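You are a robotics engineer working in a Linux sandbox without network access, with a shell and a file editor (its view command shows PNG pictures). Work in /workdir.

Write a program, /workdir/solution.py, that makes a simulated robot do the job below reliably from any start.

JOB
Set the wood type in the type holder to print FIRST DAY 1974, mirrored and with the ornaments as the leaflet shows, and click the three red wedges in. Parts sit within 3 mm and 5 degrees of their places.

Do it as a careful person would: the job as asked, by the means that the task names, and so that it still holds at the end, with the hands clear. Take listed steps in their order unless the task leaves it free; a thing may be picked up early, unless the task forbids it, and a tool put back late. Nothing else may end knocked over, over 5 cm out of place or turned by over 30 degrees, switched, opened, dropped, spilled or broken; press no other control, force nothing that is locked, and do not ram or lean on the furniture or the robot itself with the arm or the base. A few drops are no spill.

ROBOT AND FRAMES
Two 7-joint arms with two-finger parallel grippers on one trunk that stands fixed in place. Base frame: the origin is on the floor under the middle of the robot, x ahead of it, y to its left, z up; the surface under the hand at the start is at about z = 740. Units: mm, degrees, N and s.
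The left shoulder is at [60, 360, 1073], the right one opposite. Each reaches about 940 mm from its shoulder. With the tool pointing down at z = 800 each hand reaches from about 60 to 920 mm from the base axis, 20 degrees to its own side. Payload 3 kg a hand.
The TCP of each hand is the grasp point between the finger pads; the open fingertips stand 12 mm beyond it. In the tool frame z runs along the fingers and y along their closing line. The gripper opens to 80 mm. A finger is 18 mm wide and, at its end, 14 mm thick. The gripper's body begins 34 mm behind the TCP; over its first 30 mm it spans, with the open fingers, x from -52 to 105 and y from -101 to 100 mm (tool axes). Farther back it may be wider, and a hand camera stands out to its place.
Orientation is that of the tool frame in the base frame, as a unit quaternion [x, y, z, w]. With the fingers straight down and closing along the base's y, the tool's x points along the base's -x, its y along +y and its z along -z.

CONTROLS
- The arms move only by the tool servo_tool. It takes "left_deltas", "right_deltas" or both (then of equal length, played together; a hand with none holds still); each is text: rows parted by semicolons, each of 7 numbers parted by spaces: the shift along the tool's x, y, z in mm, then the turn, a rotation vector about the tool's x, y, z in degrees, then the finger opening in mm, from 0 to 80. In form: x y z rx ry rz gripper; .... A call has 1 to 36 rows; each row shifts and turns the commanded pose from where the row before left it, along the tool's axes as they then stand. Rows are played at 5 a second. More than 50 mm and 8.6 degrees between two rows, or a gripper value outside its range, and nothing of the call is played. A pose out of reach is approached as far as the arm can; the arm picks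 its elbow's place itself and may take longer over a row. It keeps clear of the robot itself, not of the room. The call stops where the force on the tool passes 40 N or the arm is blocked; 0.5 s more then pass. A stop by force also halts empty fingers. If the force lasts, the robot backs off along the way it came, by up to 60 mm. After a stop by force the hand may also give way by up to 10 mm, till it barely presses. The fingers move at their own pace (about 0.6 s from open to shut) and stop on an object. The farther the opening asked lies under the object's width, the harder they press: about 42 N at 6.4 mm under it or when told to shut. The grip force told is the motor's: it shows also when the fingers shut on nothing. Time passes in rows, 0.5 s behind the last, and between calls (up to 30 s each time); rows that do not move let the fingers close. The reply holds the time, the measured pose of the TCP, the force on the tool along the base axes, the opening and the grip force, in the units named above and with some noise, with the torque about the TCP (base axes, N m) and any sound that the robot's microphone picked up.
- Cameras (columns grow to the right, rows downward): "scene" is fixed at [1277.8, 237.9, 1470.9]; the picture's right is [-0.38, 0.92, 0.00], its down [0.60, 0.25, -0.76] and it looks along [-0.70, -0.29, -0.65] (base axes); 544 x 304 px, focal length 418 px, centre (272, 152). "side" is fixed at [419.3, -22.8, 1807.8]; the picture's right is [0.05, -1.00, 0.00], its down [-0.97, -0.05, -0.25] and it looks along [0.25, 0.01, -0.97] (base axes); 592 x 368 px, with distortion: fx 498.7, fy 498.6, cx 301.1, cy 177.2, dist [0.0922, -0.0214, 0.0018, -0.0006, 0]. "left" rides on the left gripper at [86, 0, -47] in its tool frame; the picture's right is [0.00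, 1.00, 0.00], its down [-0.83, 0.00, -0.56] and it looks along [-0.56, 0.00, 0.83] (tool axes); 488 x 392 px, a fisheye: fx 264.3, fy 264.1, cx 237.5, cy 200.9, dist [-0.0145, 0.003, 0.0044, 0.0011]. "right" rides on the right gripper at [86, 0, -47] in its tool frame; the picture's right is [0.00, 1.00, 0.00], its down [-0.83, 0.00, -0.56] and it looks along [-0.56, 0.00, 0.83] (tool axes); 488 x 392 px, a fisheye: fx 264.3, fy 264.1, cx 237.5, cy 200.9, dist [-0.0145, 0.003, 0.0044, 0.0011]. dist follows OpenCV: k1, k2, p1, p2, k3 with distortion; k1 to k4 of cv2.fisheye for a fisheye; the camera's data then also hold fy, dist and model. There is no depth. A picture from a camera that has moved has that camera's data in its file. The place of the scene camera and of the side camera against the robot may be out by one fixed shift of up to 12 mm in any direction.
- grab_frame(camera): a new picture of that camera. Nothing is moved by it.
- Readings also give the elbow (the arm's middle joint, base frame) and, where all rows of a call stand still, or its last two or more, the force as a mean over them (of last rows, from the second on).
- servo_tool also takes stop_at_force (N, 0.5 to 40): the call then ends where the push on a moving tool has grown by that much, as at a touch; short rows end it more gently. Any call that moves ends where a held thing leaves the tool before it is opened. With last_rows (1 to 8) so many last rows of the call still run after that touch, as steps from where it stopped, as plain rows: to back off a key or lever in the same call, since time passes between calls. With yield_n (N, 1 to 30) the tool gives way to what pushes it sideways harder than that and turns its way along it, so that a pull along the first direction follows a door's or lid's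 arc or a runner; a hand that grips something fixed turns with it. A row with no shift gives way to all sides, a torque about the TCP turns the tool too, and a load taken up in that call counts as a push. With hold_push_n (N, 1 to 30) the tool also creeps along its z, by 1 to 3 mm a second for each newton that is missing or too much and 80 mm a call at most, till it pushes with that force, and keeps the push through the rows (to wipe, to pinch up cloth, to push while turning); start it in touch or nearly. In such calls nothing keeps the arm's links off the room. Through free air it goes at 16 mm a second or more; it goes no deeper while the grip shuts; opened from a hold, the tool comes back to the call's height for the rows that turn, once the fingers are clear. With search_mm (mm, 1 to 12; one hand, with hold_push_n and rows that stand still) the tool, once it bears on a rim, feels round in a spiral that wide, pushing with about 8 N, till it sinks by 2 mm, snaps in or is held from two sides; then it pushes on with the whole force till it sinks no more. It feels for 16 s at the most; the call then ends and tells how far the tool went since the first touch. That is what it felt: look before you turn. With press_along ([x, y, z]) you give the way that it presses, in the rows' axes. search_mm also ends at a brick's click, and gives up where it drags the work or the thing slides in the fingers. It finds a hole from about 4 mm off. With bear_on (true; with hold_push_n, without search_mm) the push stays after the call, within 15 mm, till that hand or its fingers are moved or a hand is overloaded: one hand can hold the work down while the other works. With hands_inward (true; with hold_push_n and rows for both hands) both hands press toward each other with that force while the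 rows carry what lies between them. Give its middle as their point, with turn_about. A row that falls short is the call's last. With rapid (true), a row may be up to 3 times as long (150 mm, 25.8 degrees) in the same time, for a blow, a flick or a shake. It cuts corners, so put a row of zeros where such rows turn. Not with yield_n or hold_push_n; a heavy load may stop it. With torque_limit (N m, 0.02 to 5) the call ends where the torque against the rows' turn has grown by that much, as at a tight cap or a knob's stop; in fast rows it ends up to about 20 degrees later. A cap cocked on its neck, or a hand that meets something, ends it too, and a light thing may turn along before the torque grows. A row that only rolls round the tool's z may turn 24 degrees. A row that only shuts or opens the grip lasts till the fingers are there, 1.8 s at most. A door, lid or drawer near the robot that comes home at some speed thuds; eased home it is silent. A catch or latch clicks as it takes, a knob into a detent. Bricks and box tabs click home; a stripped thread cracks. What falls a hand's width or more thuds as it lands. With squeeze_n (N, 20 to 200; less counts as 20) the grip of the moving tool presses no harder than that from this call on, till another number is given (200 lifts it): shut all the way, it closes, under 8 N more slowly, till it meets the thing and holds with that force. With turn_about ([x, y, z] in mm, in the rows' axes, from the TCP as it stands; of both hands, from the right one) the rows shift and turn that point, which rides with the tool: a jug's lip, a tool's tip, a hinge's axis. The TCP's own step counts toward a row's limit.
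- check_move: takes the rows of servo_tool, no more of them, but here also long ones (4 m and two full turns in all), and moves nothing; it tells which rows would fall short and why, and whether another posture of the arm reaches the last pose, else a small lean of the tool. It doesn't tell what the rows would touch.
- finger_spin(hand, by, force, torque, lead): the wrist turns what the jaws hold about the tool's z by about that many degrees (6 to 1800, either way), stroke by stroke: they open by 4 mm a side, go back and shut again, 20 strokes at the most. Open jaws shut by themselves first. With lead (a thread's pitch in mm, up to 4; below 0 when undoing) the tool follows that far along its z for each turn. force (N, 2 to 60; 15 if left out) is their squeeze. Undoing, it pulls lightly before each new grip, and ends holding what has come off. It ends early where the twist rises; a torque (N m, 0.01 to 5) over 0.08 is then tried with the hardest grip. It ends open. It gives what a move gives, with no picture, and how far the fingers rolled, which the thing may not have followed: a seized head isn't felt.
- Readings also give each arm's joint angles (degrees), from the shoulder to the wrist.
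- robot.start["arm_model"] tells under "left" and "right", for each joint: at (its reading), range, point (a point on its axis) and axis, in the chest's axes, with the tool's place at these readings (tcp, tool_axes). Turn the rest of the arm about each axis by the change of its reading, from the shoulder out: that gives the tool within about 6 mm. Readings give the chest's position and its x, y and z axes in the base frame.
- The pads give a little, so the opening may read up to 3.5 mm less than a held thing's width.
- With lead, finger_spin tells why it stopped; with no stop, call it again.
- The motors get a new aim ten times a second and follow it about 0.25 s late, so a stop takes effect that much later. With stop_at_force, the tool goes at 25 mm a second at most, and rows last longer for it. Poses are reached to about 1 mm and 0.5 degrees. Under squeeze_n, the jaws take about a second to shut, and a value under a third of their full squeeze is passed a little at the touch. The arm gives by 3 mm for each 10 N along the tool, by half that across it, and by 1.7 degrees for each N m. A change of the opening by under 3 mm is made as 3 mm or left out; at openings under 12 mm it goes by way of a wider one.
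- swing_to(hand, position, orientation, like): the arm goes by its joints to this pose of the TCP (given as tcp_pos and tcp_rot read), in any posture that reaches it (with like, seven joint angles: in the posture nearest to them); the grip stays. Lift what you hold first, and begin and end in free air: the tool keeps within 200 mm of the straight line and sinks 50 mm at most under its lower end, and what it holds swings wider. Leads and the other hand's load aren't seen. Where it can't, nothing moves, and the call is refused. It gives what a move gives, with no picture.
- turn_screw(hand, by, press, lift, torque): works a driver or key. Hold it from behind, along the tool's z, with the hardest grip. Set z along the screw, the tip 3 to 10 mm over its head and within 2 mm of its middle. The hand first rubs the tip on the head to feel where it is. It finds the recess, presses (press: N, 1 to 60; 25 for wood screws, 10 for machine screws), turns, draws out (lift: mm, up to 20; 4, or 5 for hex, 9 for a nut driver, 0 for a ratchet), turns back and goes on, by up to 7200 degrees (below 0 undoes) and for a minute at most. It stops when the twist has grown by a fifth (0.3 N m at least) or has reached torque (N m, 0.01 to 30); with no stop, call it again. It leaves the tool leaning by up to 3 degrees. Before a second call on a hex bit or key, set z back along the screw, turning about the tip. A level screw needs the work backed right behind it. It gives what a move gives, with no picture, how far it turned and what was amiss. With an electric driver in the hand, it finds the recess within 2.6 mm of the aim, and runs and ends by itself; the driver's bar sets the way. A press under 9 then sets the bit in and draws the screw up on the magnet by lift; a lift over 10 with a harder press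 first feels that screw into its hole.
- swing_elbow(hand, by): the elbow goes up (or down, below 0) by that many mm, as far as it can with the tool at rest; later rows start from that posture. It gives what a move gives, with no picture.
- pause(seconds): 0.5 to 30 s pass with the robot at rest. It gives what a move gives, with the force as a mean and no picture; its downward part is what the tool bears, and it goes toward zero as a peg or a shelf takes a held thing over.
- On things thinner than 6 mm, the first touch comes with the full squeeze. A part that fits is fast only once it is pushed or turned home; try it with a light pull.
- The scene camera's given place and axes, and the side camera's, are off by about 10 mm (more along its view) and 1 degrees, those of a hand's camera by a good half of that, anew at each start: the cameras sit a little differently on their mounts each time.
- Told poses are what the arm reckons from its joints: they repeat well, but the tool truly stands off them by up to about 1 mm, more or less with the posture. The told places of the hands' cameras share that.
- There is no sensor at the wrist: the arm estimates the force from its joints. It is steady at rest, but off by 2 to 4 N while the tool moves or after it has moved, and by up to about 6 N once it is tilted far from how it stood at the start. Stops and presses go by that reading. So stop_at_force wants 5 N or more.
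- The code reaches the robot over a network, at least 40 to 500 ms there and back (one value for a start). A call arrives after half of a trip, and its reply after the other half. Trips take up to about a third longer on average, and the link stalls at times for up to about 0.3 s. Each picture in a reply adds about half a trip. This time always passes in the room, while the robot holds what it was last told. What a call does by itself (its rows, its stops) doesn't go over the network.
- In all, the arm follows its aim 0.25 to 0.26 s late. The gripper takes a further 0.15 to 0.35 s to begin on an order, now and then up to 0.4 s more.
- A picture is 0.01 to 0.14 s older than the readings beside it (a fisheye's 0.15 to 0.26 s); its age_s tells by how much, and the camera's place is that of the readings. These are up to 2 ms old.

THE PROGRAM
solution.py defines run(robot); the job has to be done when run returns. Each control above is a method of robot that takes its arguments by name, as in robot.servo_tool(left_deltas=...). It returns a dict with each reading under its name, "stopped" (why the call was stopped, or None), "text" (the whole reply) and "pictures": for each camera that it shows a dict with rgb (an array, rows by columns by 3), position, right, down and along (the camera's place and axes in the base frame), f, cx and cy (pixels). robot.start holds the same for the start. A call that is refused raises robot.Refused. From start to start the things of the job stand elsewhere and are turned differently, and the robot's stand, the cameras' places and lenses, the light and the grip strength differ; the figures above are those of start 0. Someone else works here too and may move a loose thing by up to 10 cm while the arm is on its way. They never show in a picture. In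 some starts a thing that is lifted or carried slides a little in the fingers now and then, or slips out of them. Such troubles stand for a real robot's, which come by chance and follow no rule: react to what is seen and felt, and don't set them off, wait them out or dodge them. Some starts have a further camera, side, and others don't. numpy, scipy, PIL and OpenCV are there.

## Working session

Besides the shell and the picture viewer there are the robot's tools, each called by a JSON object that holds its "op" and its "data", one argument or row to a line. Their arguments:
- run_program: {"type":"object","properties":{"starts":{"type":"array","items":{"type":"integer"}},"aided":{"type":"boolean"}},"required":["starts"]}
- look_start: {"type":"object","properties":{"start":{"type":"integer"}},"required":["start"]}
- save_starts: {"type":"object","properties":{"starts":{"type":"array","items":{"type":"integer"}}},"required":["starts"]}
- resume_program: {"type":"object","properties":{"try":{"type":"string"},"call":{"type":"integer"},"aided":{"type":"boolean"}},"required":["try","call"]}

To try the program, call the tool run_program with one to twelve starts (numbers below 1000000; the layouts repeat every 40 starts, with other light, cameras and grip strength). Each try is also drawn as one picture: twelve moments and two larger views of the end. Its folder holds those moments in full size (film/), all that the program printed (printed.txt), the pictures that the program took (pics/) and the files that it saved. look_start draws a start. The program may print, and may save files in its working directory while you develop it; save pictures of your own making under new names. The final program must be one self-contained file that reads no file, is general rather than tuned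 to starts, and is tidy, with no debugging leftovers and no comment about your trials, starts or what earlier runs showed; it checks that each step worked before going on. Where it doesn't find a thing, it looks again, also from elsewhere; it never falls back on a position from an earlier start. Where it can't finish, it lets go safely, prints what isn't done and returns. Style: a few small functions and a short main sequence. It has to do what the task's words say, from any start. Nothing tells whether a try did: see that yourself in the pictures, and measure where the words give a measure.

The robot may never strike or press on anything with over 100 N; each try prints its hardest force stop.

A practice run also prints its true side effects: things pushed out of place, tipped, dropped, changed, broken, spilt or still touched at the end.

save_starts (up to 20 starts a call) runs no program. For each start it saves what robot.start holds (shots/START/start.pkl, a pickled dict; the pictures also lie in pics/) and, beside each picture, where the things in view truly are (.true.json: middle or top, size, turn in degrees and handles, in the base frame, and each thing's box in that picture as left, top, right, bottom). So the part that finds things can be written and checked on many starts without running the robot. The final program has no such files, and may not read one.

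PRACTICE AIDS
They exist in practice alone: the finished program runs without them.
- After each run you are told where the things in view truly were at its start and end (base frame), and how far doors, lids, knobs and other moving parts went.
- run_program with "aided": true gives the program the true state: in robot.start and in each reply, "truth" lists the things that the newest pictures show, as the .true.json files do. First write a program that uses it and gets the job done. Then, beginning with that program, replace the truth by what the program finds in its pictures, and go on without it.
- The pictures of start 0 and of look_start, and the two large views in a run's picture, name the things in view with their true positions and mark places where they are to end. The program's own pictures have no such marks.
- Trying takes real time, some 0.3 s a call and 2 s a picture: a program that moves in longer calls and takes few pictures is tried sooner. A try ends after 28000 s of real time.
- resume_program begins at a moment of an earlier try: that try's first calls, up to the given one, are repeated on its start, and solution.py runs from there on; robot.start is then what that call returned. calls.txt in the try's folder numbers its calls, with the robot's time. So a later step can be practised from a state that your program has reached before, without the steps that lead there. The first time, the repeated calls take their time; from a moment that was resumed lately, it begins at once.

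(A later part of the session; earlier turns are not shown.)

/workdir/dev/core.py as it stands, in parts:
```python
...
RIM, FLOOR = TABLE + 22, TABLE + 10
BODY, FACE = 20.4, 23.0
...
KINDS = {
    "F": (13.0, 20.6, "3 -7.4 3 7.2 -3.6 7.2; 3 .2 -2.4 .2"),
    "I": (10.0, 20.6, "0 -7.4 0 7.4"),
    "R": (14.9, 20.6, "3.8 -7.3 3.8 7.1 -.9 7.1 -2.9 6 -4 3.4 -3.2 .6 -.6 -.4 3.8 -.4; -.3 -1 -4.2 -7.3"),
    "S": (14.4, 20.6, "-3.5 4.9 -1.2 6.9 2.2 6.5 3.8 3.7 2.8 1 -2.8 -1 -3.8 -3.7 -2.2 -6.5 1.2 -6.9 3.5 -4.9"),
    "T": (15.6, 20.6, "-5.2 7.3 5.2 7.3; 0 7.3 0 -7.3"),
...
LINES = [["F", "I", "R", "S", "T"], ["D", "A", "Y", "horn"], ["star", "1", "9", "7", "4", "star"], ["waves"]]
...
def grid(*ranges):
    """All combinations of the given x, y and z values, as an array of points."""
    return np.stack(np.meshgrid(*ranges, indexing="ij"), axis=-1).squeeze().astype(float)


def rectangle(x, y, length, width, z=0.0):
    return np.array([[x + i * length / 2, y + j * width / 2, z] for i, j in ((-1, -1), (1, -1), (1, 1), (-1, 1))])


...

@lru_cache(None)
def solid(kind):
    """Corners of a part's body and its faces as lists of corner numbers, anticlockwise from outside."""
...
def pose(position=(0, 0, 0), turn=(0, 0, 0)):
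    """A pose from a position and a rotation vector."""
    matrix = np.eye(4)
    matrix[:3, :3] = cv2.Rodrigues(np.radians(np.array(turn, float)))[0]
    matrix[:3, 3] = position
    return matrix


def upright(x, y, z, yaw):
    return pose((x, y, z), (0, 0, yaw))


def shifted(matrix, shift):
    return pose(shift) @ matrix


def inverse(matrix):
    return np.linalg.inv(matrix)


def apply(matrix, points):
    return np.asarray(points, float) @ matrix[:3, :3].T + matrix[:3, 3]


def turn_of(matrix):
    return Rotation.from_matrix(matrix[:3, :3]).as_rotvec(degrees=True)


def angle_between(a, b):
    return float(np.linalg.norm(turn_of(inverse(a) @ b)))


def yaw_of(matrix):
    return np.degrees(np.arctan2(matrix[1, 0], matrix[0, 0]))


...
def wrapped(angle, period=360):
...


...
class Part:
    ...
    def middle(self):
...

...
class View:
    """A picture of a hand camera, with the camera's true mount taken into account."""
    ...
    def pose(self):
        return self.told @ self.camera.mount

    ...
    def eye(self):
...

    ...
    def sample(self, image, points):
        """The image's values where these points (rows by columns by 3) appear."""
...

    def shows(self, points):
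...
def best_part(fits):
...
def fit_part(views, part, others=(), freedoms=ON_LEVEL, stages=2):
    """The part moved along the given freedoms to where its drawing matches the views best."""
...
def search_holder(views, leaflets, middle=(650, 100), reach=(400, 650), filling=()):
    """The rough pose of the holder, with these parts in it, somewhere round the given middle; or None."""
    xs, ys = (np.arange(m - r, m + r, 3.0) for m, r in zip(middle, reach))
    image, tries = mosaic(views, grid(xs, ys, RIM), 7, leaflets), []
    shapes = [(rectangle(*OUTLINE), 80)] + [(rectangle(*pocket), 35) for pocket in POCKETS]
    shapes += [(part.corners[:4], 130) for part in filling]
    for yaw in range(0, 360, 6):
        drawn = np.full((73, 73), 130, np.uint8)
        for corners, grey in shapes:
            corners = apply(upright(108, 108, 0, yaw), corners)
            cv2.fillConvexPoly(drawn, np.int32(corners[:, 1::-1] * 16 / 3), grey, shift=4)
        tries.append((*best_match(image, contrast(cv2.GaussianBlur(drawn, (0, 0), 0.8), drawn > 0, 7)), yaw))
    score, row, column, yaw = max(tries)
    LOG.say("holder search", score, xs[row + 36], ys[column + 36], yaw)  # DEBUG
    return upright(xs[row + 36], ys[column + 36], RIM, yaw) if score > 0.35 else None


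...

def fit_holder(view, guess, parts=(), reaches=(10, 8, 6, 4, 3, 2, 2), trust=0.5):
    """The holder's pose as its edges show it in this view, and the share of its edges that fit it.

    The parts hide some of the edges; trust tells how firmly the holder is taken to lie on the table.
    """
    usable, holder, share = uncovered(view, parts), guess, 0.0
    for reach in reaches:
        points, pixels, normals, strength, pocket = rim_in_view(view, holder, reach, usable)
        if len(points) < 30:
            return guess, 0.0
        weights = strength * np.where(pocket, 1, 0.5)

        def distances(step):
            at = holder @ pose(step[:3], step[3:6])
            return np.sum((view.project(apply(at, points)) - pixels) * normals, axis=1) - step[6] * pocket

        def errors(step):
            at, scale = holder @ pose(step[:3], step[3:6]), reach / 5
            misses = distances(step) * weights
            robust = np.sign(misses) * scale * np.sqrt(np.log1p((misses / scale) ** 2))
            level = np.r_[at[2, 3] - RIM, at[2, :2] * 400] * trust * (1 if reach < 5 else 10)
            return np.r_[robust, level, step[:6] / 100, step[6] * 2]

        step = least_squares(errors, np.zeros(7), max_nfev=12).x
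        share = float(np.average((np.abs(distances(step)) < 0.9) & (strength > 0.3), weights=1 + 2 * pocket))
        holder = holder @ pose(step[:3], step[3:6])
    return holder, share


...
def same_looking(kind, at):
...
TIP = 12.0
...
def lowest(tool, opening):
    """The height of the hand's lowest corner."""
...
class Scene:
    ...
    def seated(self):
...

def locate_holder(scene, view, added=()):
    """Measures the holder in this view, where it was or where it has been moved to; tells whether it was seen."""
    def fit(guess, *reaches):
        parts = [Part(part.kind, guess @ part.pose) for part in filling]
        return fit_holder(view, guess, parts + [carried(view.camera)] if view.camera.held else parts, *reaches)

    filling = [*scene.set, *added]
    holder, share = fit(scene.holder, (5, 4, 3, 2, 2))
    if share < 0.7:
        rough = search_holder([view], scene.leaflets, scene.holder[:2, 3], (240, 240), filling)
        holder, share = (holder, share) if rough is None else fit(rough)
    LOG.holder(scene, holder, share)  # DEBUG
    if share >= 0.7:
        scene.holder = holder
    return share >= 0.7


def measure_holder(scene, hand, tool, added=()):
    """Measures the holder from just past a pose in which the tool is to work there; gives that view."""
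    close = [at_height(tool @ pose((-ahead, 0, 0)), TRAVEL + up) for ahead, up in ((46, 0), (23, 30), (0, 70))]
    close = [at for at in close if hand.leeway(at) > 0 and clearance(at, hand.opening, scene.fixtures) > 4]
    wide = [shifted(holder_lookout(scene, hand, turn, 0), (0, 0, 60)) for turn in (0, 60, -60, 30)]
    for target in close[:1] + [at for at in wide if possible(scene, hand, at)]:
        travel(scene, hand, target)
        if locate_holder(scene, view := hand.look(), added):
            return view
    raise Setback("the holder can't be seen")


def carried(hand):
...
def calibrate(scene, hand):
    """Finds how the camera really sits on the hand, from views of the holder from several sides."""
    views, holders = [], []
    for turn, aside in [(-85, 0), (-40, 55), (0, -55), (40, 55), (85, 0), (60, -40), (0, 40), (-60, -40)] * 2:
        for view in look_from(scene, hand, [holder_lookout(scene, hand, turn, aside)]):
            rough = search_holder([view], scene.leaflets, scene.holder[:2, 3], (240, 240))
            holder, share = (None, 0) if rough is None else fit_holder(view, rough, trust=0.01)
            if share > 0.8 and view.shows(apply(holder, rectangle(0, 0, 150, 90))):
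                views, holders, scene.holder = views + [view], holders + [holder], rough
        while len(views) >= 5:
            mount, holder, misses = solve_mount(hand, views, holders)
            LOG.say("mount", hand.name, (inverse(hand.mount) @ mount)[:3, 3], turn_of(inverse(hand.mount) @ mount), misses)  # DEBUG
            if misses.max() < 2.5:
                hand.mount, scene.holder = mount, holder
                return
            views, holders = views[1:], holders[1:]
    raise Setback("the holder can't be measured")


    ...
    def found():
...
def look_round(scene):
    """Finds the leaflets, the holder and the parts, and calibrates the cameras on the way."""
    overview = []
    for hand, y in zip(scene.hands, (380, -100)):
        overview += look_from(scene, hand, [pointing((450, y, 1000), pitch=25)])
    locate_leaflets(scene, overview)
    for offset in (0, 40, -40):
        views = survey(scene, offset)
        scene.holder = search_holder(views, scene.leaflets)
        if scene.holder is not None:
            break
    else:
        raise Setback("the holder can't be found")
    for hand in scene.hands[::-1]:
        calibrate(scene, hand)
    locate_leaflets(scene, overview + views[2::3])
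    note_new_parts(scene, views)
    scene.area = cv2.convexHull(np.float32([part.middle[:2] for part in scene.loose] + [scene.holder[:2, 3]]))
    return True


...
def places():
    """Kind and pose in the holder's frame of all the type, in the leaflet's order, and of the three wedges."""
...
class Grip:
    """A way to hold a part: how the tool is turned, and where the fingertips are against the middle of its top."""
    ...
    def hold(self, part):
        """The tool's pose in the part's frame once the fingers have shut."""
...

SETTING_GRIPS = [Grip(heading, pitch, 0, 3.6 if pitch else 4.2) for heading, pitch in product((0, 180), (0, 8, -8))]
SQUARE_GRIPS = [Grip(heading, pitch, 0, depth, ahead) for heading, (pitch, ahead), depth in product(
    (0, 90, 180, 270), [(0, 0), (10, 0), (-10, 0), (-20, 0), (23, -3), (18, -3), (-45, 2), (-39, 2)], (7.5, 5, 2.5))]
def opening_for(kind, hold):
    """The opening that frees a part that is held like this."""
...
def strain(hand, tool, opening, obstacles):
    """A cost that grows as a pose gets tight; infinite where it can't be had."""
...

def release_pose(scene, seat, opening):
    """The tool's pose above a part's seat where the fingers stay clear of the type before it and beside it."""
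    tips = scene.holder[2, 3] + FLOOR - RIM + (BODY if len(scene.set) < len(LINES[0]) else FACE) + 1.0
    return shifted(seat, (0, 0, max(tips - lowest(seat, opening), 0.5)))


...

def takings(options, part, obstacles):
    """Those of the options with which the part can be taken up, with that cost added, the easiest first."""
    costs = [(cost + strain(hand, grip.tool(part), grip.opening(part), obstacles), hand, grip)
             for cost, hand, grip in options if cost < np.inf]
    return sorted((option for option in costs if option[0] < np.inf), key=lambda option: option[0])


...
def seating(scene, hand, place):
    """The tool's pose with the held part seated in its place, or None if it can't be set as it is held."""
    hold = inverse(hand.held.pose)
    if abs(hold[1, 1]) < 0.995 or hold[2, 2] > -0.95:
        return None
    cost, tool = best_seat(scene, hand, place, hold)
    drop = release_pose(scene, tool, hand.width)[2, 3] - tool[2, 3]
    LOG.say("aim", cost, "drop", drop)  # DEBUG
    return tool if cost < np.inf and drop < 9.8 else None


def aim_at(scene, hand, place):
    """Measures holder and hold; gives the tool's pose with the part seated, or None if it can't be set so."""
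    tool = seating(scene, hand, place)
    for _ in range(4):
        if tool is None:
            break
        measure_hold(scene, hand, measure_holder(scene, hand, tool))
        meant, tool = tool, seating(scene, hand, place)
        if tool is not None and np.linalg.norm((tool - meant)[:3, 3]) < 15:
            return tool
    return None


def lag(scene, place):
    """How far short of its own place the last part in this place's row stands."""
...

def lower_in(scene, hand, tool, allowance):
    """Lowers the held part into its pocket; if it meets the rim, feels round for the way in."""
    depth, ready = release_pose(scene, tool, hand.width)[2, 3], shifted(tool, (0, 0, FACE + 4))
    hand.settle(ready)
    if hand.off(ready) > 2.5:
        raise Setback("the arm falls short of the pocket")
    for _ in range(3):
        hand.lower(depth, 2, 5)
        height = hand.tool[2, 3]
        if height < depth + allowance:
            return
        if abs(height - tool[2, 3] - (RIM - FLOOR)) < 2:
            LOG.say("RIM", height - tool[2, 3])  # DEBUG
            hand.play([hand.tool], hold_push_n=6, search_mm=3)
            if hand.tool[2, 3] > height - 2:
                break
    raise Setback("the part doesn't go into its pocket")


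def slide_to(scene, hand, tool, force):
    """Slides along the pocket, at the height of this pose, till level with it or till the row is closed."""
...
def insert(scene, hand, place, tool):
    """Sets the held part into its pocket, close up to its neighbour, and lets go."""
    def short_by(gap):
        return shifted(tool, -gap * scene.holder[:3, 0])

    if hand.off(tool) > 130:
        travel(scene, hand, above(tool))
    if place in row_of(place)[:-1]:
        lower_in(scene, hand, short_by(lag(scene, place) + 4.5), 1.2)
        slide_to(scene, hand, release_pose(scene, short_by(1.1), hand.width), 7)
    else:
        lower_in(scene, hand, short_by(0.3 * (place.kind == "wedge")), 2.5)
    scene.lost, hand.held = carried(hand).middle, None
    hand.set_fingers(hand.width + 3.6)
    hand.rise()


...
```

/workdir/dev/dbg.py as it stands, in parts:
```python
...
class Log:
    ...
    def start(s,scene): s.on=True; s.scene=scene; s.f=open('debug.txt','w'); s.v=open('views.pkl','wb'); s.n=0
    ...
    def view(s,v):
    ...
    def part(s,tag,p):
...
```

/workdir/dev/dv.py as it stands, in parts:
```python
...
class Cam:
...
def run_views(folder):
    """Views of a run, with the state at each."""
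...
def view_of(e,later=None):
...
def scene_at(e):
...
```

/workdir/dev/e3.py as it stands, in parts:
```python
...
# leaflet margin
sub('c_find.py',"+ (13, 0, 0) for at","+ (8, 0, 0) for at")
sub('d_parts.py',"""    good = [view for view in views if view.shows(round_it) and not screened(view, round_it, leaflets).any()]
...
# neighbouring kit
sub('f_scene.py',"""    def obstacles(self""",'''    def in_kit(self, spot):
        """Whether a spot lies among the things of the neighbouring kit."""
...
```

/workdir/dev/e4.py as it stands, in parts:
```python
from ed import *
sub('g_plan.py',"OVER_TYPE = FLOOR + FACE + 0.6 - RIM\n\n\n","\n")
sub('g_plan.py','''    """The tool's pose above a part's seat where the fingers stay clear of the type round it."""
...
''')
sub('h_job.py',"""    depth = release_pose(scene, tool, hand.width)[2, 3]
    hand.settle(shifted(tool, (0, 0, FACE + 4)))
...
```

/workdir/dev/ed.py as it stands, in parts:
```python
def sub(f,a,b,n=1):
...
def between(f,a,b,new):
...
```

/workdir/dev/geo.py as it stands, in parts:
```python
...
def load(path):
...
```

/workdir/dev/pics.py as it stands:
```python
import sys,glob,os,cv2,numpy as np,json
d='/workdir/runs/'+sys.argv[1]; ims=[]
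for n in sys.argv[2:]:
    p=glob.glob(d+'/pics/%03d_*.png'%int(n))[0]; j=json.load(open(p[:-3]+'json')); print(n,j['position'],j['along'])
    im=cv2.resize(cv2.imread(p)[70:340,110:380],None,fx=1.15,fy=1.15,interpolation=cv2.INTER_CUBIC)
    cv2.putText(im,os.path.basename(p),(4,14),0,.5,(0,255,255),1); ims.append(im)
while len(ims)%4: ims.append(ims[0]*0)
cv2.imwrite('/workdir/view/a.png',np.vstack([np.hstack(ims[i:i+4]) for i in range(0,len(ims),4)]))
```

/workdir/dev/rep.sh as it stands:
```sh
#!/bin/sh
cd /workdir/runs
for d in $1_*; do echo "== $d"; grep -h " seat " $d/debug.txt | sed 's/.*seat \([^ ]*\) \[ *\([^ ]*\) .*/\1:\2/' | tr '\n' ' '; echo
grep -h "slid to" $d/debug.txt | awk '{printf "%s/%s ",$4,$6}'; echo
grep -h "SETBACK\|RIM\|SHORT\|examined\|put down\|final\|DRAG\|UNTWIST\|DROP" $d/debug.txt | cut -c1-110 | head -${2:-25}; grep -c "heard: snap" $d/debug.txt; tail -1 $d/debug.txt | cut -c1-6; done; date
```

{"op": "run_program", "data": {
  "starts": [1002,1005]
}}

```text
start 1002: the program ran to its end; ended at 1102 s after 575 calls; force stops 0; side effects: none; picture: runs/044_start1002/film.png
truly, at the start (base frame, mm): type holder middle [708.0, 35.0, 751.0], turned 176.0 degrees; letter f type middle [699.0, 144.0, 752.0], turned 157.0 degrees; letter i type middle [762.0, -116.0, 752.0], turned -67.0 degrees; letter r type middle [833.0, 358.0, 752.0], turned 29.0 degrees; letter s type middle [506.0, 73.0, 752.0], turned 106.0 degrees; letter t type middle [523.0, 135.0, 752.0], turned 1.0 degrees; letter d type middle [747.0, -260.0, 752.0], turned 105.0 degrees; letter a type middle [778.0, 172.0, 752.0], turned -144.0 degrees; letter y type middle [898.0, 292.0, 752.0], turned 46.0 degrees; post horn type middle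 [736.0, -177.0, 752.0], turned 45.0 degrees; star type middle [633.0, 376.0, 752.0], turned -47.0 degrees; figure one type middle [623.0, -146.0, 752.0], turned 47.0 degrees; figure nine type middle [526.0, 337.0, 752.0], turned -130.0 degrees; figure seven type middle [584.0, -120.0, 752.0], turned 154.0 degrees; figure four type middle [738.0, 318.0, 752.0], turned 87.0 degrees; star type middle [697.0, 225.0, 752.0], turned 30.0 degrees
truly, at the end (base frame, mm): type holder middle [708.0, 35.0, 751.0], turned 176.0 degrees; letter f type middle [647.0, 6.0, 762.0], turned 176.0 degrees; letter i type middle [659.0, 5.0, 762.0], turned 176.0 degrees; letter r type middle [671.0, 4.0, 762.0], turned 175.0 degrees; letter s type middle [686.0, 3.0, 762.0], turned 175.0 degrees; letter t type middle [701.0, 2.0, 762.0], turned 175.0 degrees; letter d type middle [645.0, 40.0, 762.0], turned 175.0 degrees; letter a type middle [661.0, 38.0, 762.0], turned 176.0 degrees; letter y type middle [678.0, 37.0, 762.0], turned 176.0 degrees; post horn type middle [703.0, 36.0, 762.0], turned 176.0 degrees; star type middle [717.0, 68.0, 762.0], turned -4.0 degrees; figure one type middle [658.0, 73.0, 762.0], turned 176.0 degrees; figure nine type middle [671.0, 71.0, 762.0], turned 173.0 degrees; figure seven type middle [685.0, 70.0, 762.0], turned 175.0 degrees; figure four type middle [701.0, 69.0, 762.0], turned 176.0 degrees; star type middle [644.0, 73.0, 762.0], turned -4.0 degrees
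While setting the Y: the part's face can't be read from there.
While setting the star: the star has slipped out of the fingers.
While setting the 1: the 1 has slipped out of the fingers.
The type is set and the three wedges have clicked in.

start 1005: the program ran to its end; ended at 1161 s after 604 calls; force stops 0; side effects: none; picture: runs/044_start1005/film.png
truly, at the start (base frame, mm): type holder middle [814.0, 224.0, 751.0], turned -122.0 degrees; letter f type middle [695.0, 262.0, 752.0], turned -23.0 degrees; letter i type middle [682.0, 161.0, 752.0], turned -48.0 degrees; letter r type middle [734.0, 544.0, 752.0], turned 161.0 degrees; letter s type middle [571.0, 40.0, 752.0], turned 139.0 degrees; letter t type middle [624.0, 272.0, 752.0], turned 159.0 degrees; letter d type middle [747.0, -50.0, 752.0], turned -72.0 degrees; letter a type middle [726.0, 29.0, 752.0], turned 147.0 degrees; letter y type middle [830.0, 435.0, 752.0], turned -23.0 degrees; post horn type middle [557.0, -90.0, 752.0], turned 160.0 degrees; star type middle [765.0, 408.0, 752.0], turned -120.0 degrees; figure one type middle [831.0, 55.0, 752.0], turned -44.0 degrees; figure nine type middle [898.0, 516.0, 752.0], turned -50.0 degrees; figure seven type middle [892.0, 413.0, 752.0], turned -31.0 degrees; figure four type middle [663.0, 361.0, 752.0], turned 68.0 degrees; star type middle [720.0, 388.0, 752.0], turned 47.0 degrees
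truly, at the end (base frame, mm): type holder middle [814.0, 223.0, 751.0], turned -122.0 degrees; letter f type middle [811.0, 157.0, 762.0], turned -122.0 degrees; letter i type middle [817.0, 166.0, 762.0], turned -122.0 degrees; letter r type middle [824.0, 177.0, 762.0], turned -122.0 degrees; letter s type middle [832.0, 189.0, 762.0], turned 58.0 degrees; letter t type middle [840.0, 202.0, 762.0], turned -122.0 degrees; letter d type middle [780.0, 169.0, 762.0], turned -122.0 degrees; letter a type middle [789.0, 183.0, 762.0], turned -122.0 degrees; letter y type middle [797.0, 198.0, 762.0], turned -122.0 degrees; post horn type middle [810.0, 219.0, 762.0], turned -122.0 degrees; star type middle [788.0, 246.0, 762.0], turned -122.0 degrees; figure one type middle [757.0, 197.0, 762.0], turned -122.0 degrees; figure nine type middle [765.0, 207.0, 762.0], turned -122.0 degrees; figure seven type middle [772.0, 219.0, 762.0], turned -122.0 degrees; figure four type middle [779.0, 232.0, 762.0], turned -122.0 degrees; star type middle [750.0, 185.0, 762.0], turned -122.0 degrees
While setting the horn: the horn has slipped out of the fingers.
While setting the 9: the part's face can't be read from there.
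While setting the wedge: the part's face can't be read from there.
The type is set and the three wedges have clicked in.
```

```bash
cd /workdir/dev; sh rep.sh 044; N=$(grep -n 'approach I' ../runs/044_start1002/debug.txt | head -1 | cut -d: -f1); sed -n "$((N)),$((N+26))p" ../runs/044_start1002/debug.txt | cut -c1-170; grep -n 'mount\|holder search' ../runs/044_start1005/debug.txt | cut -c1-200;  python pics.py 043_start1005 $(ls ../runs/043_start1005/pics | grep png | sort -n | sed -n '25,44p' | cut -d_ -f1 | sed 's/^0*//') >/dev/null
```

```text
== 044_start1002
F:-1.07 I:-0.91 R:-0.53 S:-0.69 T:-0.1 D:-1.98 A:-0.62 Y:-0.22 horn:-0.49 star:0.48 1:0.06 9:-0.43 7:0.35 4:-2.08 star:-0.75 waves:0.27 wedge:-0.1 wedge:0.07 wedge:-0.17 
0.46/-0.21 -0.29/-0.39 0.02/-0.54 0.42/0.75 -0.17/-0.10 0.14/0.26 0.68/-0.05 -0.44/0.30 0.02/-0.18 -0.22/0.22 -0.39/-0.79 -0.00/0.02 0.16/-0.61 -0.39/0.44 0.82/-0.19 -0.05/-0.10 0.00/-0.47 -0.05/-0.27 
 440 examined star [633.32 375.95 750.2 ] yaw 133.3 up 1.00 misfit 0.11
 465 examined 4 [738.76 317.46 750.2 ] yaw 86.6 up 1.00 misfit 0.10
 585 examined Y [896.94 291.49 750.2 ] yaw 46.0 up 1.00 misfit 0.09
 585 SETBACK the part's face can't be read from there
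 603 put down [540.  20. 740.] tilt 0.00 tool tilt 23.00
 685 SETBACK the star has slipped out of the fingers
 713 examined star [697.16 224.08 750.2 ] yaw -150.2 up 1.00 misfit 0.09
 762 SETBACK the 1 has slipped out of the fingers
 789 examined 1 [ 621.94 -146.31  750.2 ] yaw 46.0 up 1.00 misfit 0.08
1004 RIM 11.21
1238 final []
3
1241  
== 044_start1005
F:-0.59 I:-0.11 R:-3.43 S:-0.41 T:-1.87 D:-2.61 A:-0.83 Y:-1.09 horn:-0.72 star:-1.84 1:0.29 9:-0.1 7:0.29 4:1.32 star:0.77 waves:0.41 wedge:-0.15 wedge:0.24 wedge:0.16 
0.07/-0.15 1.05/0.17 -0.54/-0.06 0.27/-0.46 0.32/-0.02 0.14/-0.24 0.01/-0.13 -0.19/-0.07 0.25/-0.40 0.38/0.30 0.37/0.10 -0.19/-0.49 -0.34/-0.62 0.03/1.00 -0.18/0.67 -0.34/0.49 0.29/-0.36 -0.13/-0.57 0.42/-0.10 -0.21/0.20 
 504 SETBACK the horn has slipped out of the fingers
 536 examined horn [631.94  -9.93 750.2 ] yaw 177.7 up 1.00 misfit 0.19
 634 put down [560.  40. 740.] tilt 0.00 tool tilt 18.00
 695 examined 9 [897.96 516.5  750.2 ] yaw -50.9 up 1.00 misfit 0.10
 696 SETBACK the part's face can't be read from there
 717 put down [560.  40. 740.] tilt 0.00 tool tilt 23.00
 777 put down [560.  40. 740.] tilt 0.00 tool tilt 18.00
 916 put down [560.  40. 740.] tilt 0.00 tool tilt 0.00
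 959 RIM 11.18
1021 examined wedge [ 897.3  -146.84  750.2 ] yaw 93.5 up 1.00 misfit 0.10
1022 SETBACK the part's face can't be read from there
1058 put down [560.  40. 740.] tilt 0.00 tool tilt 21.04
1267 final []
3
1270  
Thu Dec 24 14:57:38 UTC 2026
 205 approach I right Grip(heading=0, pitch=-8, roll=0, depth=3.6, ahead=0.0, aside=0.0)
 209   move l [350. 500. 980.] hd 0 err [-0.6 -0.2 -2.2] w 23.7 F [ 0.9 -1.1 -2.7] t 145.40  
 212   move r [ 759.12 -109.99  810.  ] hd 113 err [-0.22  0.79  0.3 ] w 29.9 F [-0.4  1.2  0.3] t 149.60  
 213 view 33 right elbow [359.9, -294.0, 1186.0]
 215 note I [ 763.47 -117.14  750.2 ] yaw 113.2 up 1.00 misfit 0.07
 218   move r [ 762.12 -113.99  781.16] hd 113 err [-0.72  0.29  0.34] w 29.9 F [-1.1  1.2 -0.1] t 153.50  
 220   move r [ 762.11 -115.36  768.61] hd 113 err [-0.01  0.56  0.09] w 29.9 F [-0.9  0.6  0.7] t 154.90 {'stop_at_force': 8} 
 221   move r [ 762.1 -114.8  768.7] hd 113 err [0.  0.  0.1] w 19.6 F [-0.8  0.5  0.7] t 156.50  
 223   move r [ 759.85 -109.45  810.  ] hd 113 err [ 0.45 -0.75  0.  ] w 19.6 F [-0.2  1.5 -0.2] t 157.70  
 223 aim 0.64 drop 4.95
 226   move r [613.92   8.2  810.  ] hd 176 err [-0.62  0.5  -0.1 ] w 19.6 F [0.6 0.9 0.3] t 160.40  
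 228 view 34 right elbow [335.0, -301.0, 1239.0]
 228 holder [707.41  34.4  761.42] yaw 175.36 tilt [ 0.04 -0.01] share 0.88
 228 hold I change [-0.08 -0.02 -0.  ] [ 0. -0. -0.] misfit 0.05
 228 hold I change [ 0.16 -0.02 -0.17] [ 0.  -1.6 -0. ] misfit 0.04
 228 aim 0.64 drop 6.41
 237   move r [668.17   4.1  805.08] hd -5 err [ 0.13 -0.6   0.12] w 19.6 F [-0.8  2.1  1.1] t 167.10  
 239   move r [668.17   4.1  805.08] hd -5 err [0.43 0.4  0.02] w 19.6 F [0.3 0.6 1.2] t 168.70  
 241   move r [668.17   4.1  805.08] hd -5 err [ 0.43 -0.1  -0.18] w 19.6 F [-0.6  1.7  1.1] t 170.30  
 245   move r [668.6    4.   784.49] hd -5 err [0.   0.4  0.41] w 19.6 F [-0.1  2.1  1.4] t 173.40 {'stop_at_force': 5} 
 247   move r [663.75   4.79 784.49] hd -5 err [ 0.25 -0.39 -0.39] w 19.6 F [0.1 3.1 0.9] t 175.20 {'stop_at_force': 7} 
 247 slid to -0.29 z -0.39
 249   move r [664.    4.4 784.1] hd -5 err [0.  0.1 0. ] w 23.7 F [-0.2  2.4  0.9] t 176.40  
 250   move r [664.    4.5 810. ] hd -5 err [-0.7  0.  -0.6] w 23.7 F [-1.3  0.4  0.9] t 177.40  
 251   move r [707.38   0.92 810.  ] hd -5 err [ 0.12 -0.02  0.8 ] w 23.7 F [-0.2  2.8  0.4] t 178.90  
 252 view 35 right elbow [348.0, -224.1, 1146.1]
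 252 holder [707.3   35.31 761.76] yaw 175.61 tilt [0.09 0.17] share 0.93
47:  84 holder search 0.53 808.00 218.00 240
50:  89 holder search 0.56 829.00 230.00 240
53:  93 holder search 0.52 802.00 182.00 60
56:  97 holder search 0.55 829.00 236.00 240
59: 101 holder search 0.48 802.00 182.00 60
62: 104 holder search 0.52 826.00 236.00 234
65: 107 holder search 0.36 796.00 191.00 54
68: 110 holder search 0.57 829.00 230.00 240
71: 114 holder search 0.53 829.00 233.00 240
74: 118 holder search 0.55 829.00 230.00 240
77: 121 holder search 0.52 802.00 179.00 60
80: 125 holder search 0.55 829.00 236.00 240
83: 130 holder search 0.47 802.00 182.00 60
86: 134 holder search 0.51 826.00 236.00 234
89: 137 holder search 0.35 829.00 236.00 234
92: 141 holder search 0.57 829.00 230.00 240
95: 145 holder search 0.53 829.00 233.00 240
96: 145 mount right [ 5.36 -3.82 16.15] [-0.25 -0.48 -0.4 ] [0.52 0.38 0.48 0.29 0.22]
100: 154 holder search 0.72 810.33 229.40 240
103: 157 holder search 0.69 807.33 226.40 240
106: 161 holder search 0.64 807.33 220.40 240
109: 164 holder search 0.64 810.33 217.40 240
112: 168 holder search 0.57 816.33 217.40 240
113: 168 mount left [4.4  4.46 3.81] [-0.   -0.04  0.32] [0.48 0.59 0.49 0.43 0.47]
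767:1114 holder search 0.22 814.12 227.17 240
```

View /workdir/view/a.png

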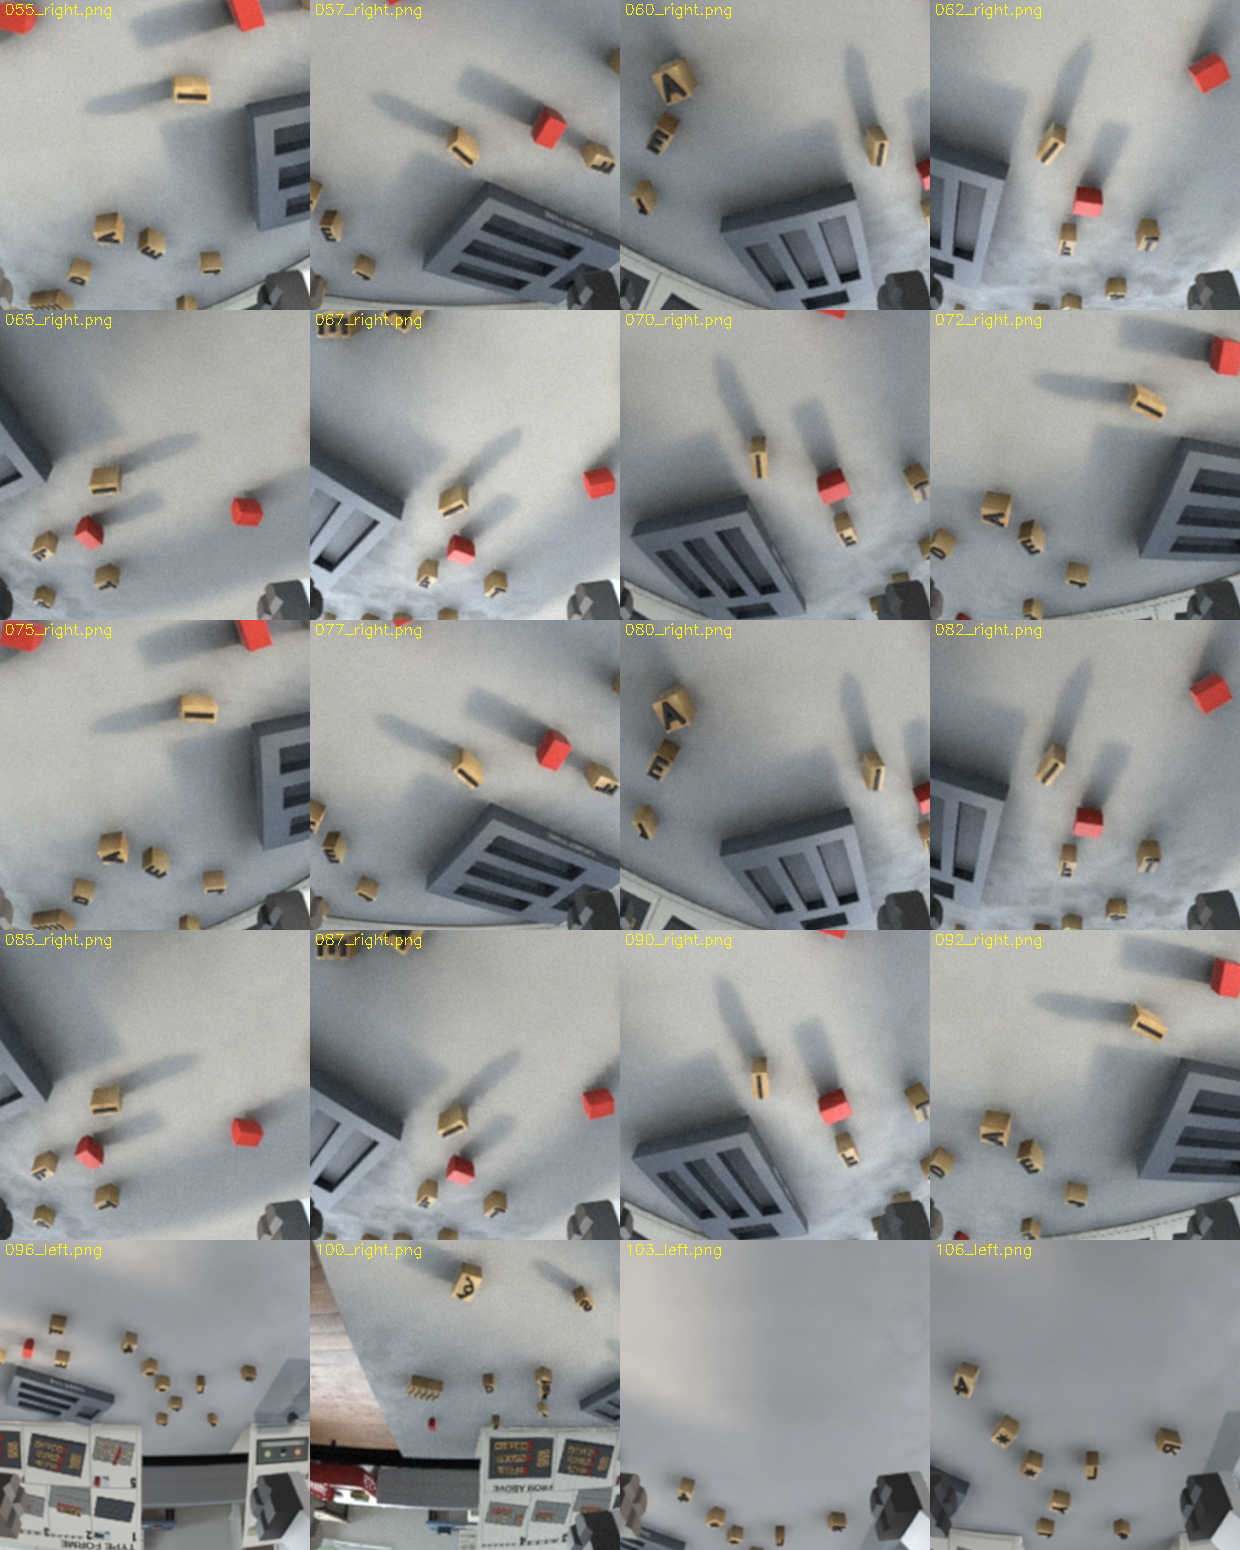

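```bash
cd /workdir/dev; cat > raw.py <<'EOF'
from dv import *
def raw_view(folder,n,ref,opening=80):
    """A view from a run without log; ref is a logged view of the same hand and start."""
    p=glob.glob('/workdir/runs/%s/pics/%03d_*.png'%(folder,n))[0]; pic=json.load(open(p[:-3]+'json')); pic['rgb']=cv2.imread(p)[:,:,::-1].copy()
    def cp(j):
        T=np.eye(4); u,_,v=np.linalg.svd(np.array([j[a] for a in ('right','down','along')],float).T); T[:3,:3]=u@v; T[:3,3]=j['position']; return T
    tool=cp(pic)@inverse(cp(ref['pic']))@ref['tool']
    cam=Cam(); cam.mount=ref['mount']; cam.balance=ref['balance']; cam.held=None; cam.tool=tool
    return View(pic,cam,tool,opening)
EOF
cat > t94.py <<'EOF'
from raw import *
L=run_views('/workdir/runs/044_start1002'); ref=next(e for e in L if e['n']==34); sc=scene_at(ref)
for n,op in ((110,19.6),(120,23.7)):
    v=raw_view('043_start1002',n,ref,op); H,share=fit_holder(v,sc.holder,sc.seated,(5,4,3,2,2)); print(n,H[:3,3],yaw_of(H),share)
    pl=places()[0]; p=best_part(fit_part([v],Part('F',H@pl.pose@pose((-d,0,0)),seated=True)) for d in (0,2,4)); print('F',(inverse(H@pl.pose)@p.pose)[:3,3],p.misfit)
    if n==110:
        c=Part('I',v.tool@ref['held'][1]); fr=np.kron(np.diag([1,4]),v.tool[:3,:3].T)
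        for f in (fr[:2],fr[[0,1,2,4]]):
            q=fit_part([v],c,[p],f,3); ch=inverse(c.pose)@q.pose; print('hold',v.tool[:3,:3].T@(q.middle-c.middle),turn_of(ch),q.misfit); c0=q
L=run_views('/workdir/runs/044_start1005'); final=L[45]['holder']
for e in L[20:37]:
    v=view_of(e); rough=search_holder([v],e['leaflets'],e['holder'][:2,3],(240,240)); out=[]
    for g in (rough,rough@pose(turn=(0,0,180)),e['holder'],final):
        H,s=fit_holder(v,g,trust=0.01); out.append('%.2f %s %d'%(s,H[:3,3].round(),v.shows(apply(H,rectangle(0,0,150,90)))))
    print(e['n'],v.eye.round(),out)
EOF
python t94.py 2>&1 | grep -v 'holder search'
```

```text
110 [707.66  35.06 761.3 ] 175.17271688362132 0.9126819126819127
F [-2.6   0.01  0.  ] 0.10682216279662168
hold [ 0.63  0.1  -0.  ] [-0.  0.  0.] 0.06421656058145259
hold [-0.51  0.11  1.23] [ 0.   -0.36  0.  ] 0.05394935683366871
120 [707.4   34.83 761.61] 175.3977562396015 0.8760330578512396
F [-4.02  0.31  0.  ] 0.10472132657173079
20 [608. 199. 935.] ['0.99 [807. 226. 779.] 1', '0.44 [810. 231. 779.] 0', '0.99 [807. 226. 779.] 1', '0.99 [807. 226. 779.] 1']
21 [563. 152. 935.] ['0.72 [793. 182. 768.] 0', '0.47 [785. 185. 776.] 0', '0.98 [806. 220. 778.] 0', '0.98 [806. 220. 778.] 0']
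22 [633.  23. 934.] ['0.97 [811. 216. 777.] 1', '0.47 [811. 217. 778.] 1', '0.97 [811. 216. 777.] 1', '0.97 [811. 216. 777.] 1']
23 [643.  51. 935.] ['0.68 [792. 179. 776.] 1', '0.52 [792. 179. 776.] 1', '0.97 [815. 216. 775.] 0', '0.97 [815. 216. 775.] 0']
24 [736.  30. 934.] ['0.96 [820. 220. 773.] 0', '0.45 [821. 221. 774.] 0', '0.96 [820. 220. 773.] 0', '0.96 [820. 220. 773.] 0']
25 [705.   5. 935.] ['0.74 [793. 178. 774.] 0', '0.48 [795. 181. 773.] 0', '0.98 [818. 218. 773.] 0', '0.98 [818. 218. 773.] 0']
26 [587.  90. 934.] ['0.97 [810. 216. 776.] 0', '0.45 [810. 216. 776.] 0', '0.97 [810. 216. 776.] 0', '0.97 [810. 216. 776.] 0']
27 [593. 149. 934.] ['0.98 [805. 222. 779.] 1', '0.37 [816. 234. 775.] 1', '0.98 [805. 222. 779.] 1', '0.98 [805. 222. 779.] 1']
28 [606. 194. 935.] ['0.99 [806. 225. 779.] 0', '0.41 [814. 235. 777.] 0', '0.99 [806. 225. 779.] 0', '0.99 [806. 225. 779.] 0']
29 [563. 155. 934.] ['0.72 [792. 182. 769.] 0', '0.44 [786. 181. 774.] 0', '0.98 [806. 220. 778.] 0', '0.98 [806. 220. 778.] 0']
30 [634.  26. 935.] ['0.96 [810. 216. 777.] 1', '0.47 [811. 218. 778.] 1', '0.96 [810. 216. 777.] 1', '0.96 [810. 216. 777.] 1']
31 [644.  51. 935.] ['0.69 [791. 178. 776.] 1', '0.49 [791. 176. 774.] 1', '0.98 [815. 216. 775.] 1', '0.98 [815. 216. 775.] 1']
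32 [735.  30. 934.] ['0.96 [820. 220. 773.] 0', '0.45 [821. 221. 774.] 0', '0.96 [820. 220. 773.] 0', '0.96 [820. 220. 773.] 0']
Traceback (most recent call last):
  File "/workdir/dev/t94.py", line 13, in <module>
    for g in (rough,rough@pose(turn=(0,0,180)),e['holder'],final):
                    ~~~~~^~~~~~~~~~~~~~~~~~~~~
ValueError: matmul: Input operand 0 does not have enough dimensions (has 0, gufunc core with signature (n?,k),(k,m?)->(n?,m?) requires 1)
```

```bash
cd /workdir/dev; python - <<'EOF'
from ed import *
# holder search: both ways round
sub('c_find.py','''    """The rough pose of the holder, with these parts in it, somewhere round the given middle; or None."""''',
'''    """Rough poses of the holder, with these parts in it, round the given middle: the best, and the best turned about."""''')
between('c_find.py','''    score, row, column, yaw = max(tries)''','''@lru_cache(None)
def rim_points''','''    bests = [max(tries), max(other for other in tries if abs(wrapped(other[3] - max(tries)[3])) > 90)]
    LOG.say("holder search", [(score, xs[row + 36], ys[column + 36], yaw) for score, row, column, yaw in bests])  # DEBUG
    return [upright(xs[row + 36], ys[column + 36], RIM, yaw) for score, row, column, yaw in bests if score > 0.35]


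''')
between('f_scene.py','def locate_holder(','def measure_holder(','''def sight_holder(scene, view, filling=(), trust=0.5):
    """The holder's pose in this view, where it was or where it has been moved to, and the share of it that fits."""
    def fit(guess, **options):
        parts = [Part(part.kind, guess @ part.pose) for part in filling]
        return fit_holder(view, guess, parts + [carried(view.camera)] if view.camera.held else parts, trust, **options)

    fits = [fit(scene.holder, reaches=(5, 4, 3, 2, 2))]
    if fits[0][1] < 0.78:
        roughs = search_holder([view], scene.leaflets, scene.holder[:2, 3], (240, 240), filling)
        fits += [fit(guess) for guess in [scene.holder, *roughs]]
    return max(fits, key=lambda found: found[1])


def locate_holder(scene, view, added=()):
    """Measures the holder in this view, with these parts added to the set ones; tells whether it was seen."""
    holder, share = sight_holder(scene, view, [*scene.set, *added])
    LOG.holder(scene, holder, share)  # DEBUG
    if share >= 0.7:
        scene.holder = holder
    return share >= 0.7


''')
sub('c_find.py','def fit_holder(view, guess, parts=(), reaches=(10, 8, 6, 4, 3, 2, 2), trust=0.5):','def fit_holder(view, guess, parts, trust, reaches=(10, 8, 6, 4, 3, 2, 2)):')
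between('f_scene.py','''            rough = search_holder([view], scene.leaflets, scene.holder[:2, 3], (240, 240))
            holder, share = (None''','''        while len(views) >= 5''','''            holder, share = sight_holder(scene, view, trust=0.01)
            shown = view.sample(view.clear, apply(holder, rim_points()[0])[None]).mean()
            LOG.say("calibration view", share, shown)  # DEBUG
            if share > 0.85 and shown > 0.75:
                views, holders = views + [view], holders + [holder]
                scene.holder = upright(*holder[:2, 3], RIM, yaw_of(holder))
''')
sub('f_scene.py','''        scene.holder = search_holder(views, scene.leaflets)
        if scene.holder is not None:
            break
''','''        if roughs := search_holder(views, scene.leaflets):
            scene.holder = roughs[0]
            break
''')
# first row: no drop
sub('g_plan.py','''SETTING_GRIPS = [Grip(heading, pitch, 0, 3.6 if pitch else 4.2) for heading, pitch in product((0, 180), (0, 8, -8))]
''','')
between('g_plan.py','def release_pose(','def takings(','''def in_first_row(place):
    return place in places()[:len(LINES[0])]


def drop_at(scene, place, seat, opening):
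    """How far above its seat the tool has to let go for the fingers to stay clear of the type before and beside it."""
    tips = apply(inverse(scene.holder @ place.pose) @ seat, grid((-9, 9), 0, (TIP - 6, TIP)))
    overhang = tips[..., 0].max() > KINDS[place.kind][0] / 2 - 0.5
    level = FACE if not in_first_row(place) else BODY if overhang else RIM - FLOOR
    return max(scene.holder[2, 3] + FLOOR - RIM + level + 1 - lowest(seat, opening), 1.8)


def best_seat(scene, hand, place, hold):
    """The cost of setting a part, held like this, into its place, and the tool's pose with the part seated.

    Letters and stars lean back, so that they rock toward their neighbour as they land, not into the open pocket.
    """
    def cost(tool):
        drop, turn = drop_at(scene, place, tool, opening), hand.heading(tool) - hand.heading(hand.tool)
        return strain(hand, shifted(tool, (0, 0, drop)), opening, scene.fixtures) + drop + abs(turn) / 600

    opening, narrow = opening_for(place.kind, hold), KINDS[place.kind][0] < 20 and place.kind != "wedge"
    tools = [scene.holder @ seat @ hold for seat in same_looking(place.kind, place.pose @ pose(turn=(0, -4.5 * narrow, 0)))]
    return min(((cost(tool), tool) for tool in tools), key=lambda option: option[0])


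def settings(scene, place):
    """Cost, hand and grip of each way to set a part into this place; in the first row it is held off its middle."""
    off = (9.5 - KINDS[place.kind][0] / 2) * in_first_row(place)
    grips = [Grip(heading, pitch, 0, 3.6 if pitch else 4.2, ahead)
             for heading, pitch, ahead in product((0, 180), (0, 8, -8), {off, -off})]
    options = [(best_seat(scene, hand, place, grip.hold(place))[0] + 3 * grip.awkwardness, hand, grip)
               for hand, grip in product(scene.hands, grips)]
    return [option for option in options if option[0] < np.inf]


''')
sub('h_job.py','''    drop = release_pose(scene, tool, hand.width)[2, 3] - tool[2, 3]
''','''    drop = drop_at(scene, place, tool, hand.width)
''')
sub('h_job.py','''        if tool is not None and np.linalg.norm((tool - meant)[:3, 3]) < 15:''','''        if tool is not None and np.linalg.norm((tool - meant)[:3, 3]) < 15 and angle_between(tool, meant) < 45:''')
sub('h_job.py','''def lower_in(scene, hand, tool, allowance):
    """Lowers the held part into its pocket; if it meets the rim, feels round for the way in."""
    depth, ready = release_pose(scene, tool, hand.width)[2, 3], shifted(tool, (0, 0, FACE + 4))
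''','''def lower_in(hand, tool, drop, allowance):
    """Lowers the held part to so far above its seat; if it meets the rim, feels round for the way in."""
    depth, ready = tool[2, 3] + drop, shifted(tool, (0, 0, FACE + 4))
''')
sub('h_job.py','''    if hand.off(tool) > 130:
''','''    drop = drop_at(scene, place, tool, hand.width)
    if hand.off(tool) > 130:
''')
sub('h_job.py','''        lower_in(scene, hand, short_by(lag(scene, place) + 4.5), 1.2)
        slide_to(scene, hand, release_pose(scene, short_by(1.1), hand.width), 7)
''','''        lower_in(hand, short_by(lag(scene, place) + 4.5), drop, 1.2)
        slide_to(scene, hand, shifted(short_by(1.1), (0, 0, drop)), 7)
''')
sub('h_job.py','''lower_in(scene, hand, short_by(0.3 * (place.kind == "wedge")), 2.5)''','''lower_in(hand, short_by(0.3 * (place.kind == "wedge")), drop, 2.5)''')
EOF
sh final.sh; awk 'length>120{print FNR": "$0}' ../solution.py; python unused.py; sh build.sh; grep -n 'release_pose\|SETTING_GRIPS' core.py; grep -h ' holder \[' ../runs/04[124]*/debug.txt | awk '{print $NF}' | sort -n | awk '{a[NR]=$1} END{print NR, a[1],a[2],a[3],a[5],a[10],a[20],a[int(NR/2)]}'
cat > t95.py <<'EOF'
from dv import *
import re
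L=run_views('/workdir/runs/044_start1005'); e=L[45]; sc=scene_at(e)
for k in (0,1,3,5,10):
    sc.set=places()[:k]; pl=places()[k]; t=time.time(); o=sorted(settings(sc,pl),key=lambda o:o[0]); print(pl.kind,len(o),'%.2fs'%(time.time()-t))
    for c,h,g in o[:5]:
        tool=best_seat(sc,h,pl,g.hold(pl))[1]; print('   %.2f'%c,h.name,g.heading,g.pitch,g.ahead,'drop %.1f'%drop_at(sc,pl,tool,20))
for f in ('044_start1005',):
    L=run_views('/workdir/runs/'+f); sc=scene_at({**L[45],'set':[]}); sc.holder=L[20]['holder']
    for e in L[20:33]:
        v=view_of(e); H,s=sight_holder(sc,v,trust=0.01); print(e['n'],'%.2f'%s,H[:3,3],v.sample(v.clear,apply(H,rim_points()[0])[None]).mean())
        if s>.85: sc.holder=upright(*H[:2,3],RIM,yaw_of(H))
EOF
python t95.py | grep -v 'holder search'
```

```text
/workdir/solution.py:494: 121
/workdir/solution.py:1344: 124
1806 /workdir/solution.py
494:     """Rough poses of the holder, with these parts in it, round the given middle: the best, and the best turned about."""
1344:     tools = [scene.holder @ seat @ hold for seat in same_looking(place.kind, place.pose @ pose(turn=(0, -4.5 * narrow, 0)))]
def run
undefined set()
longest [(27, 'fit_holder'), (21, 'rim_in_view'), (20, 'find_leaflet'), (19, 'suspects'), (19, 'look_round'), (18, 'set_part')]
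650 0.64 0.65 0.71 0.73 0.77 0.80 0.96
F 12 0.03s
   5.00 left 180 0 3.0 drop 1.8
   5.11 left 0 0 -3.0 drop 1.8
   7.72 left 180 8 3.0 drop 1.8
   7.83 left 0 -8 -3.0 drop 1.8
   8.79 left 180 0 -3.0 drop 5.7
I 12 0.04s
   6.13 left 0 0 4.5 drop 1.8
   6.13 left 180 0 4.5 drop 1.8
   6.24 left 0 0 -4.5 drop 1.8
   6.24 left 180 0 -4.5 drop 1.8
   8.72 left 0 8 4.5 drop 1.8
S 12 0.05s
   6.02 left 0 0 2.3 drop 1.8
   6.02 left 180 0 2.3 drop 1.8
   6.12 left 0 0 -2.3 drop 1.8
   6.12 left 180 0 -2.3 drop 1.8
   7.72 left 0 8 2.3 drop 1.8
D 6 0.01s
   9.47 left 180 0 0.0 drop 8.6
   9.48 left 0 0 0.0 drop 8.6
   11.69 left 0 -8 0.0 drop 7.9
   11.73 left 180 8 0.0 drop 7.9
   13.11 left 180 -8 0.0 drop 9.3
1 6 0.01s
   9.42 left 0 0 0.0 drop 8.7
   9.51 left 180 0 0.0 drop 8.7
   11.65 left 0 -8 0.0 drop 7.9
   11.76 left 180 8 0.0 drop 7.9
   13.10 left 0 8 0.0 drop 9.3
20 0.99 [806.58 225.54 778.72] 0.9621599
21 0.98 [806.08 219.79 777.52] 0.7379491
22 0.97 [810.6  216.33 776.88] 0.94260204
23 0.68 [804.36 199.35 775.96] 0.8094009
24 0.96 [820.04 220.02 773.48] 0.94058245
25 0.98 [818.07 218.33 773.26] 0.76892006
26 0.97 [810.14 216.16 775.75] 0.9713409
27 0.98 [805.47 222.39 778.51] 0.91268736
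28 0.99 [806.08 225.41 778.84] 0.9504677
29 0.98 [806.32 219.73 777.64] 0.7482927
30 0.96 [810.43 216.49 776.66] 0.9980768
31 0.69 [791.47 178.39 775.66] 0.87026995
32 0.96 [819.99 220.08 773.42] 0.9429209
```

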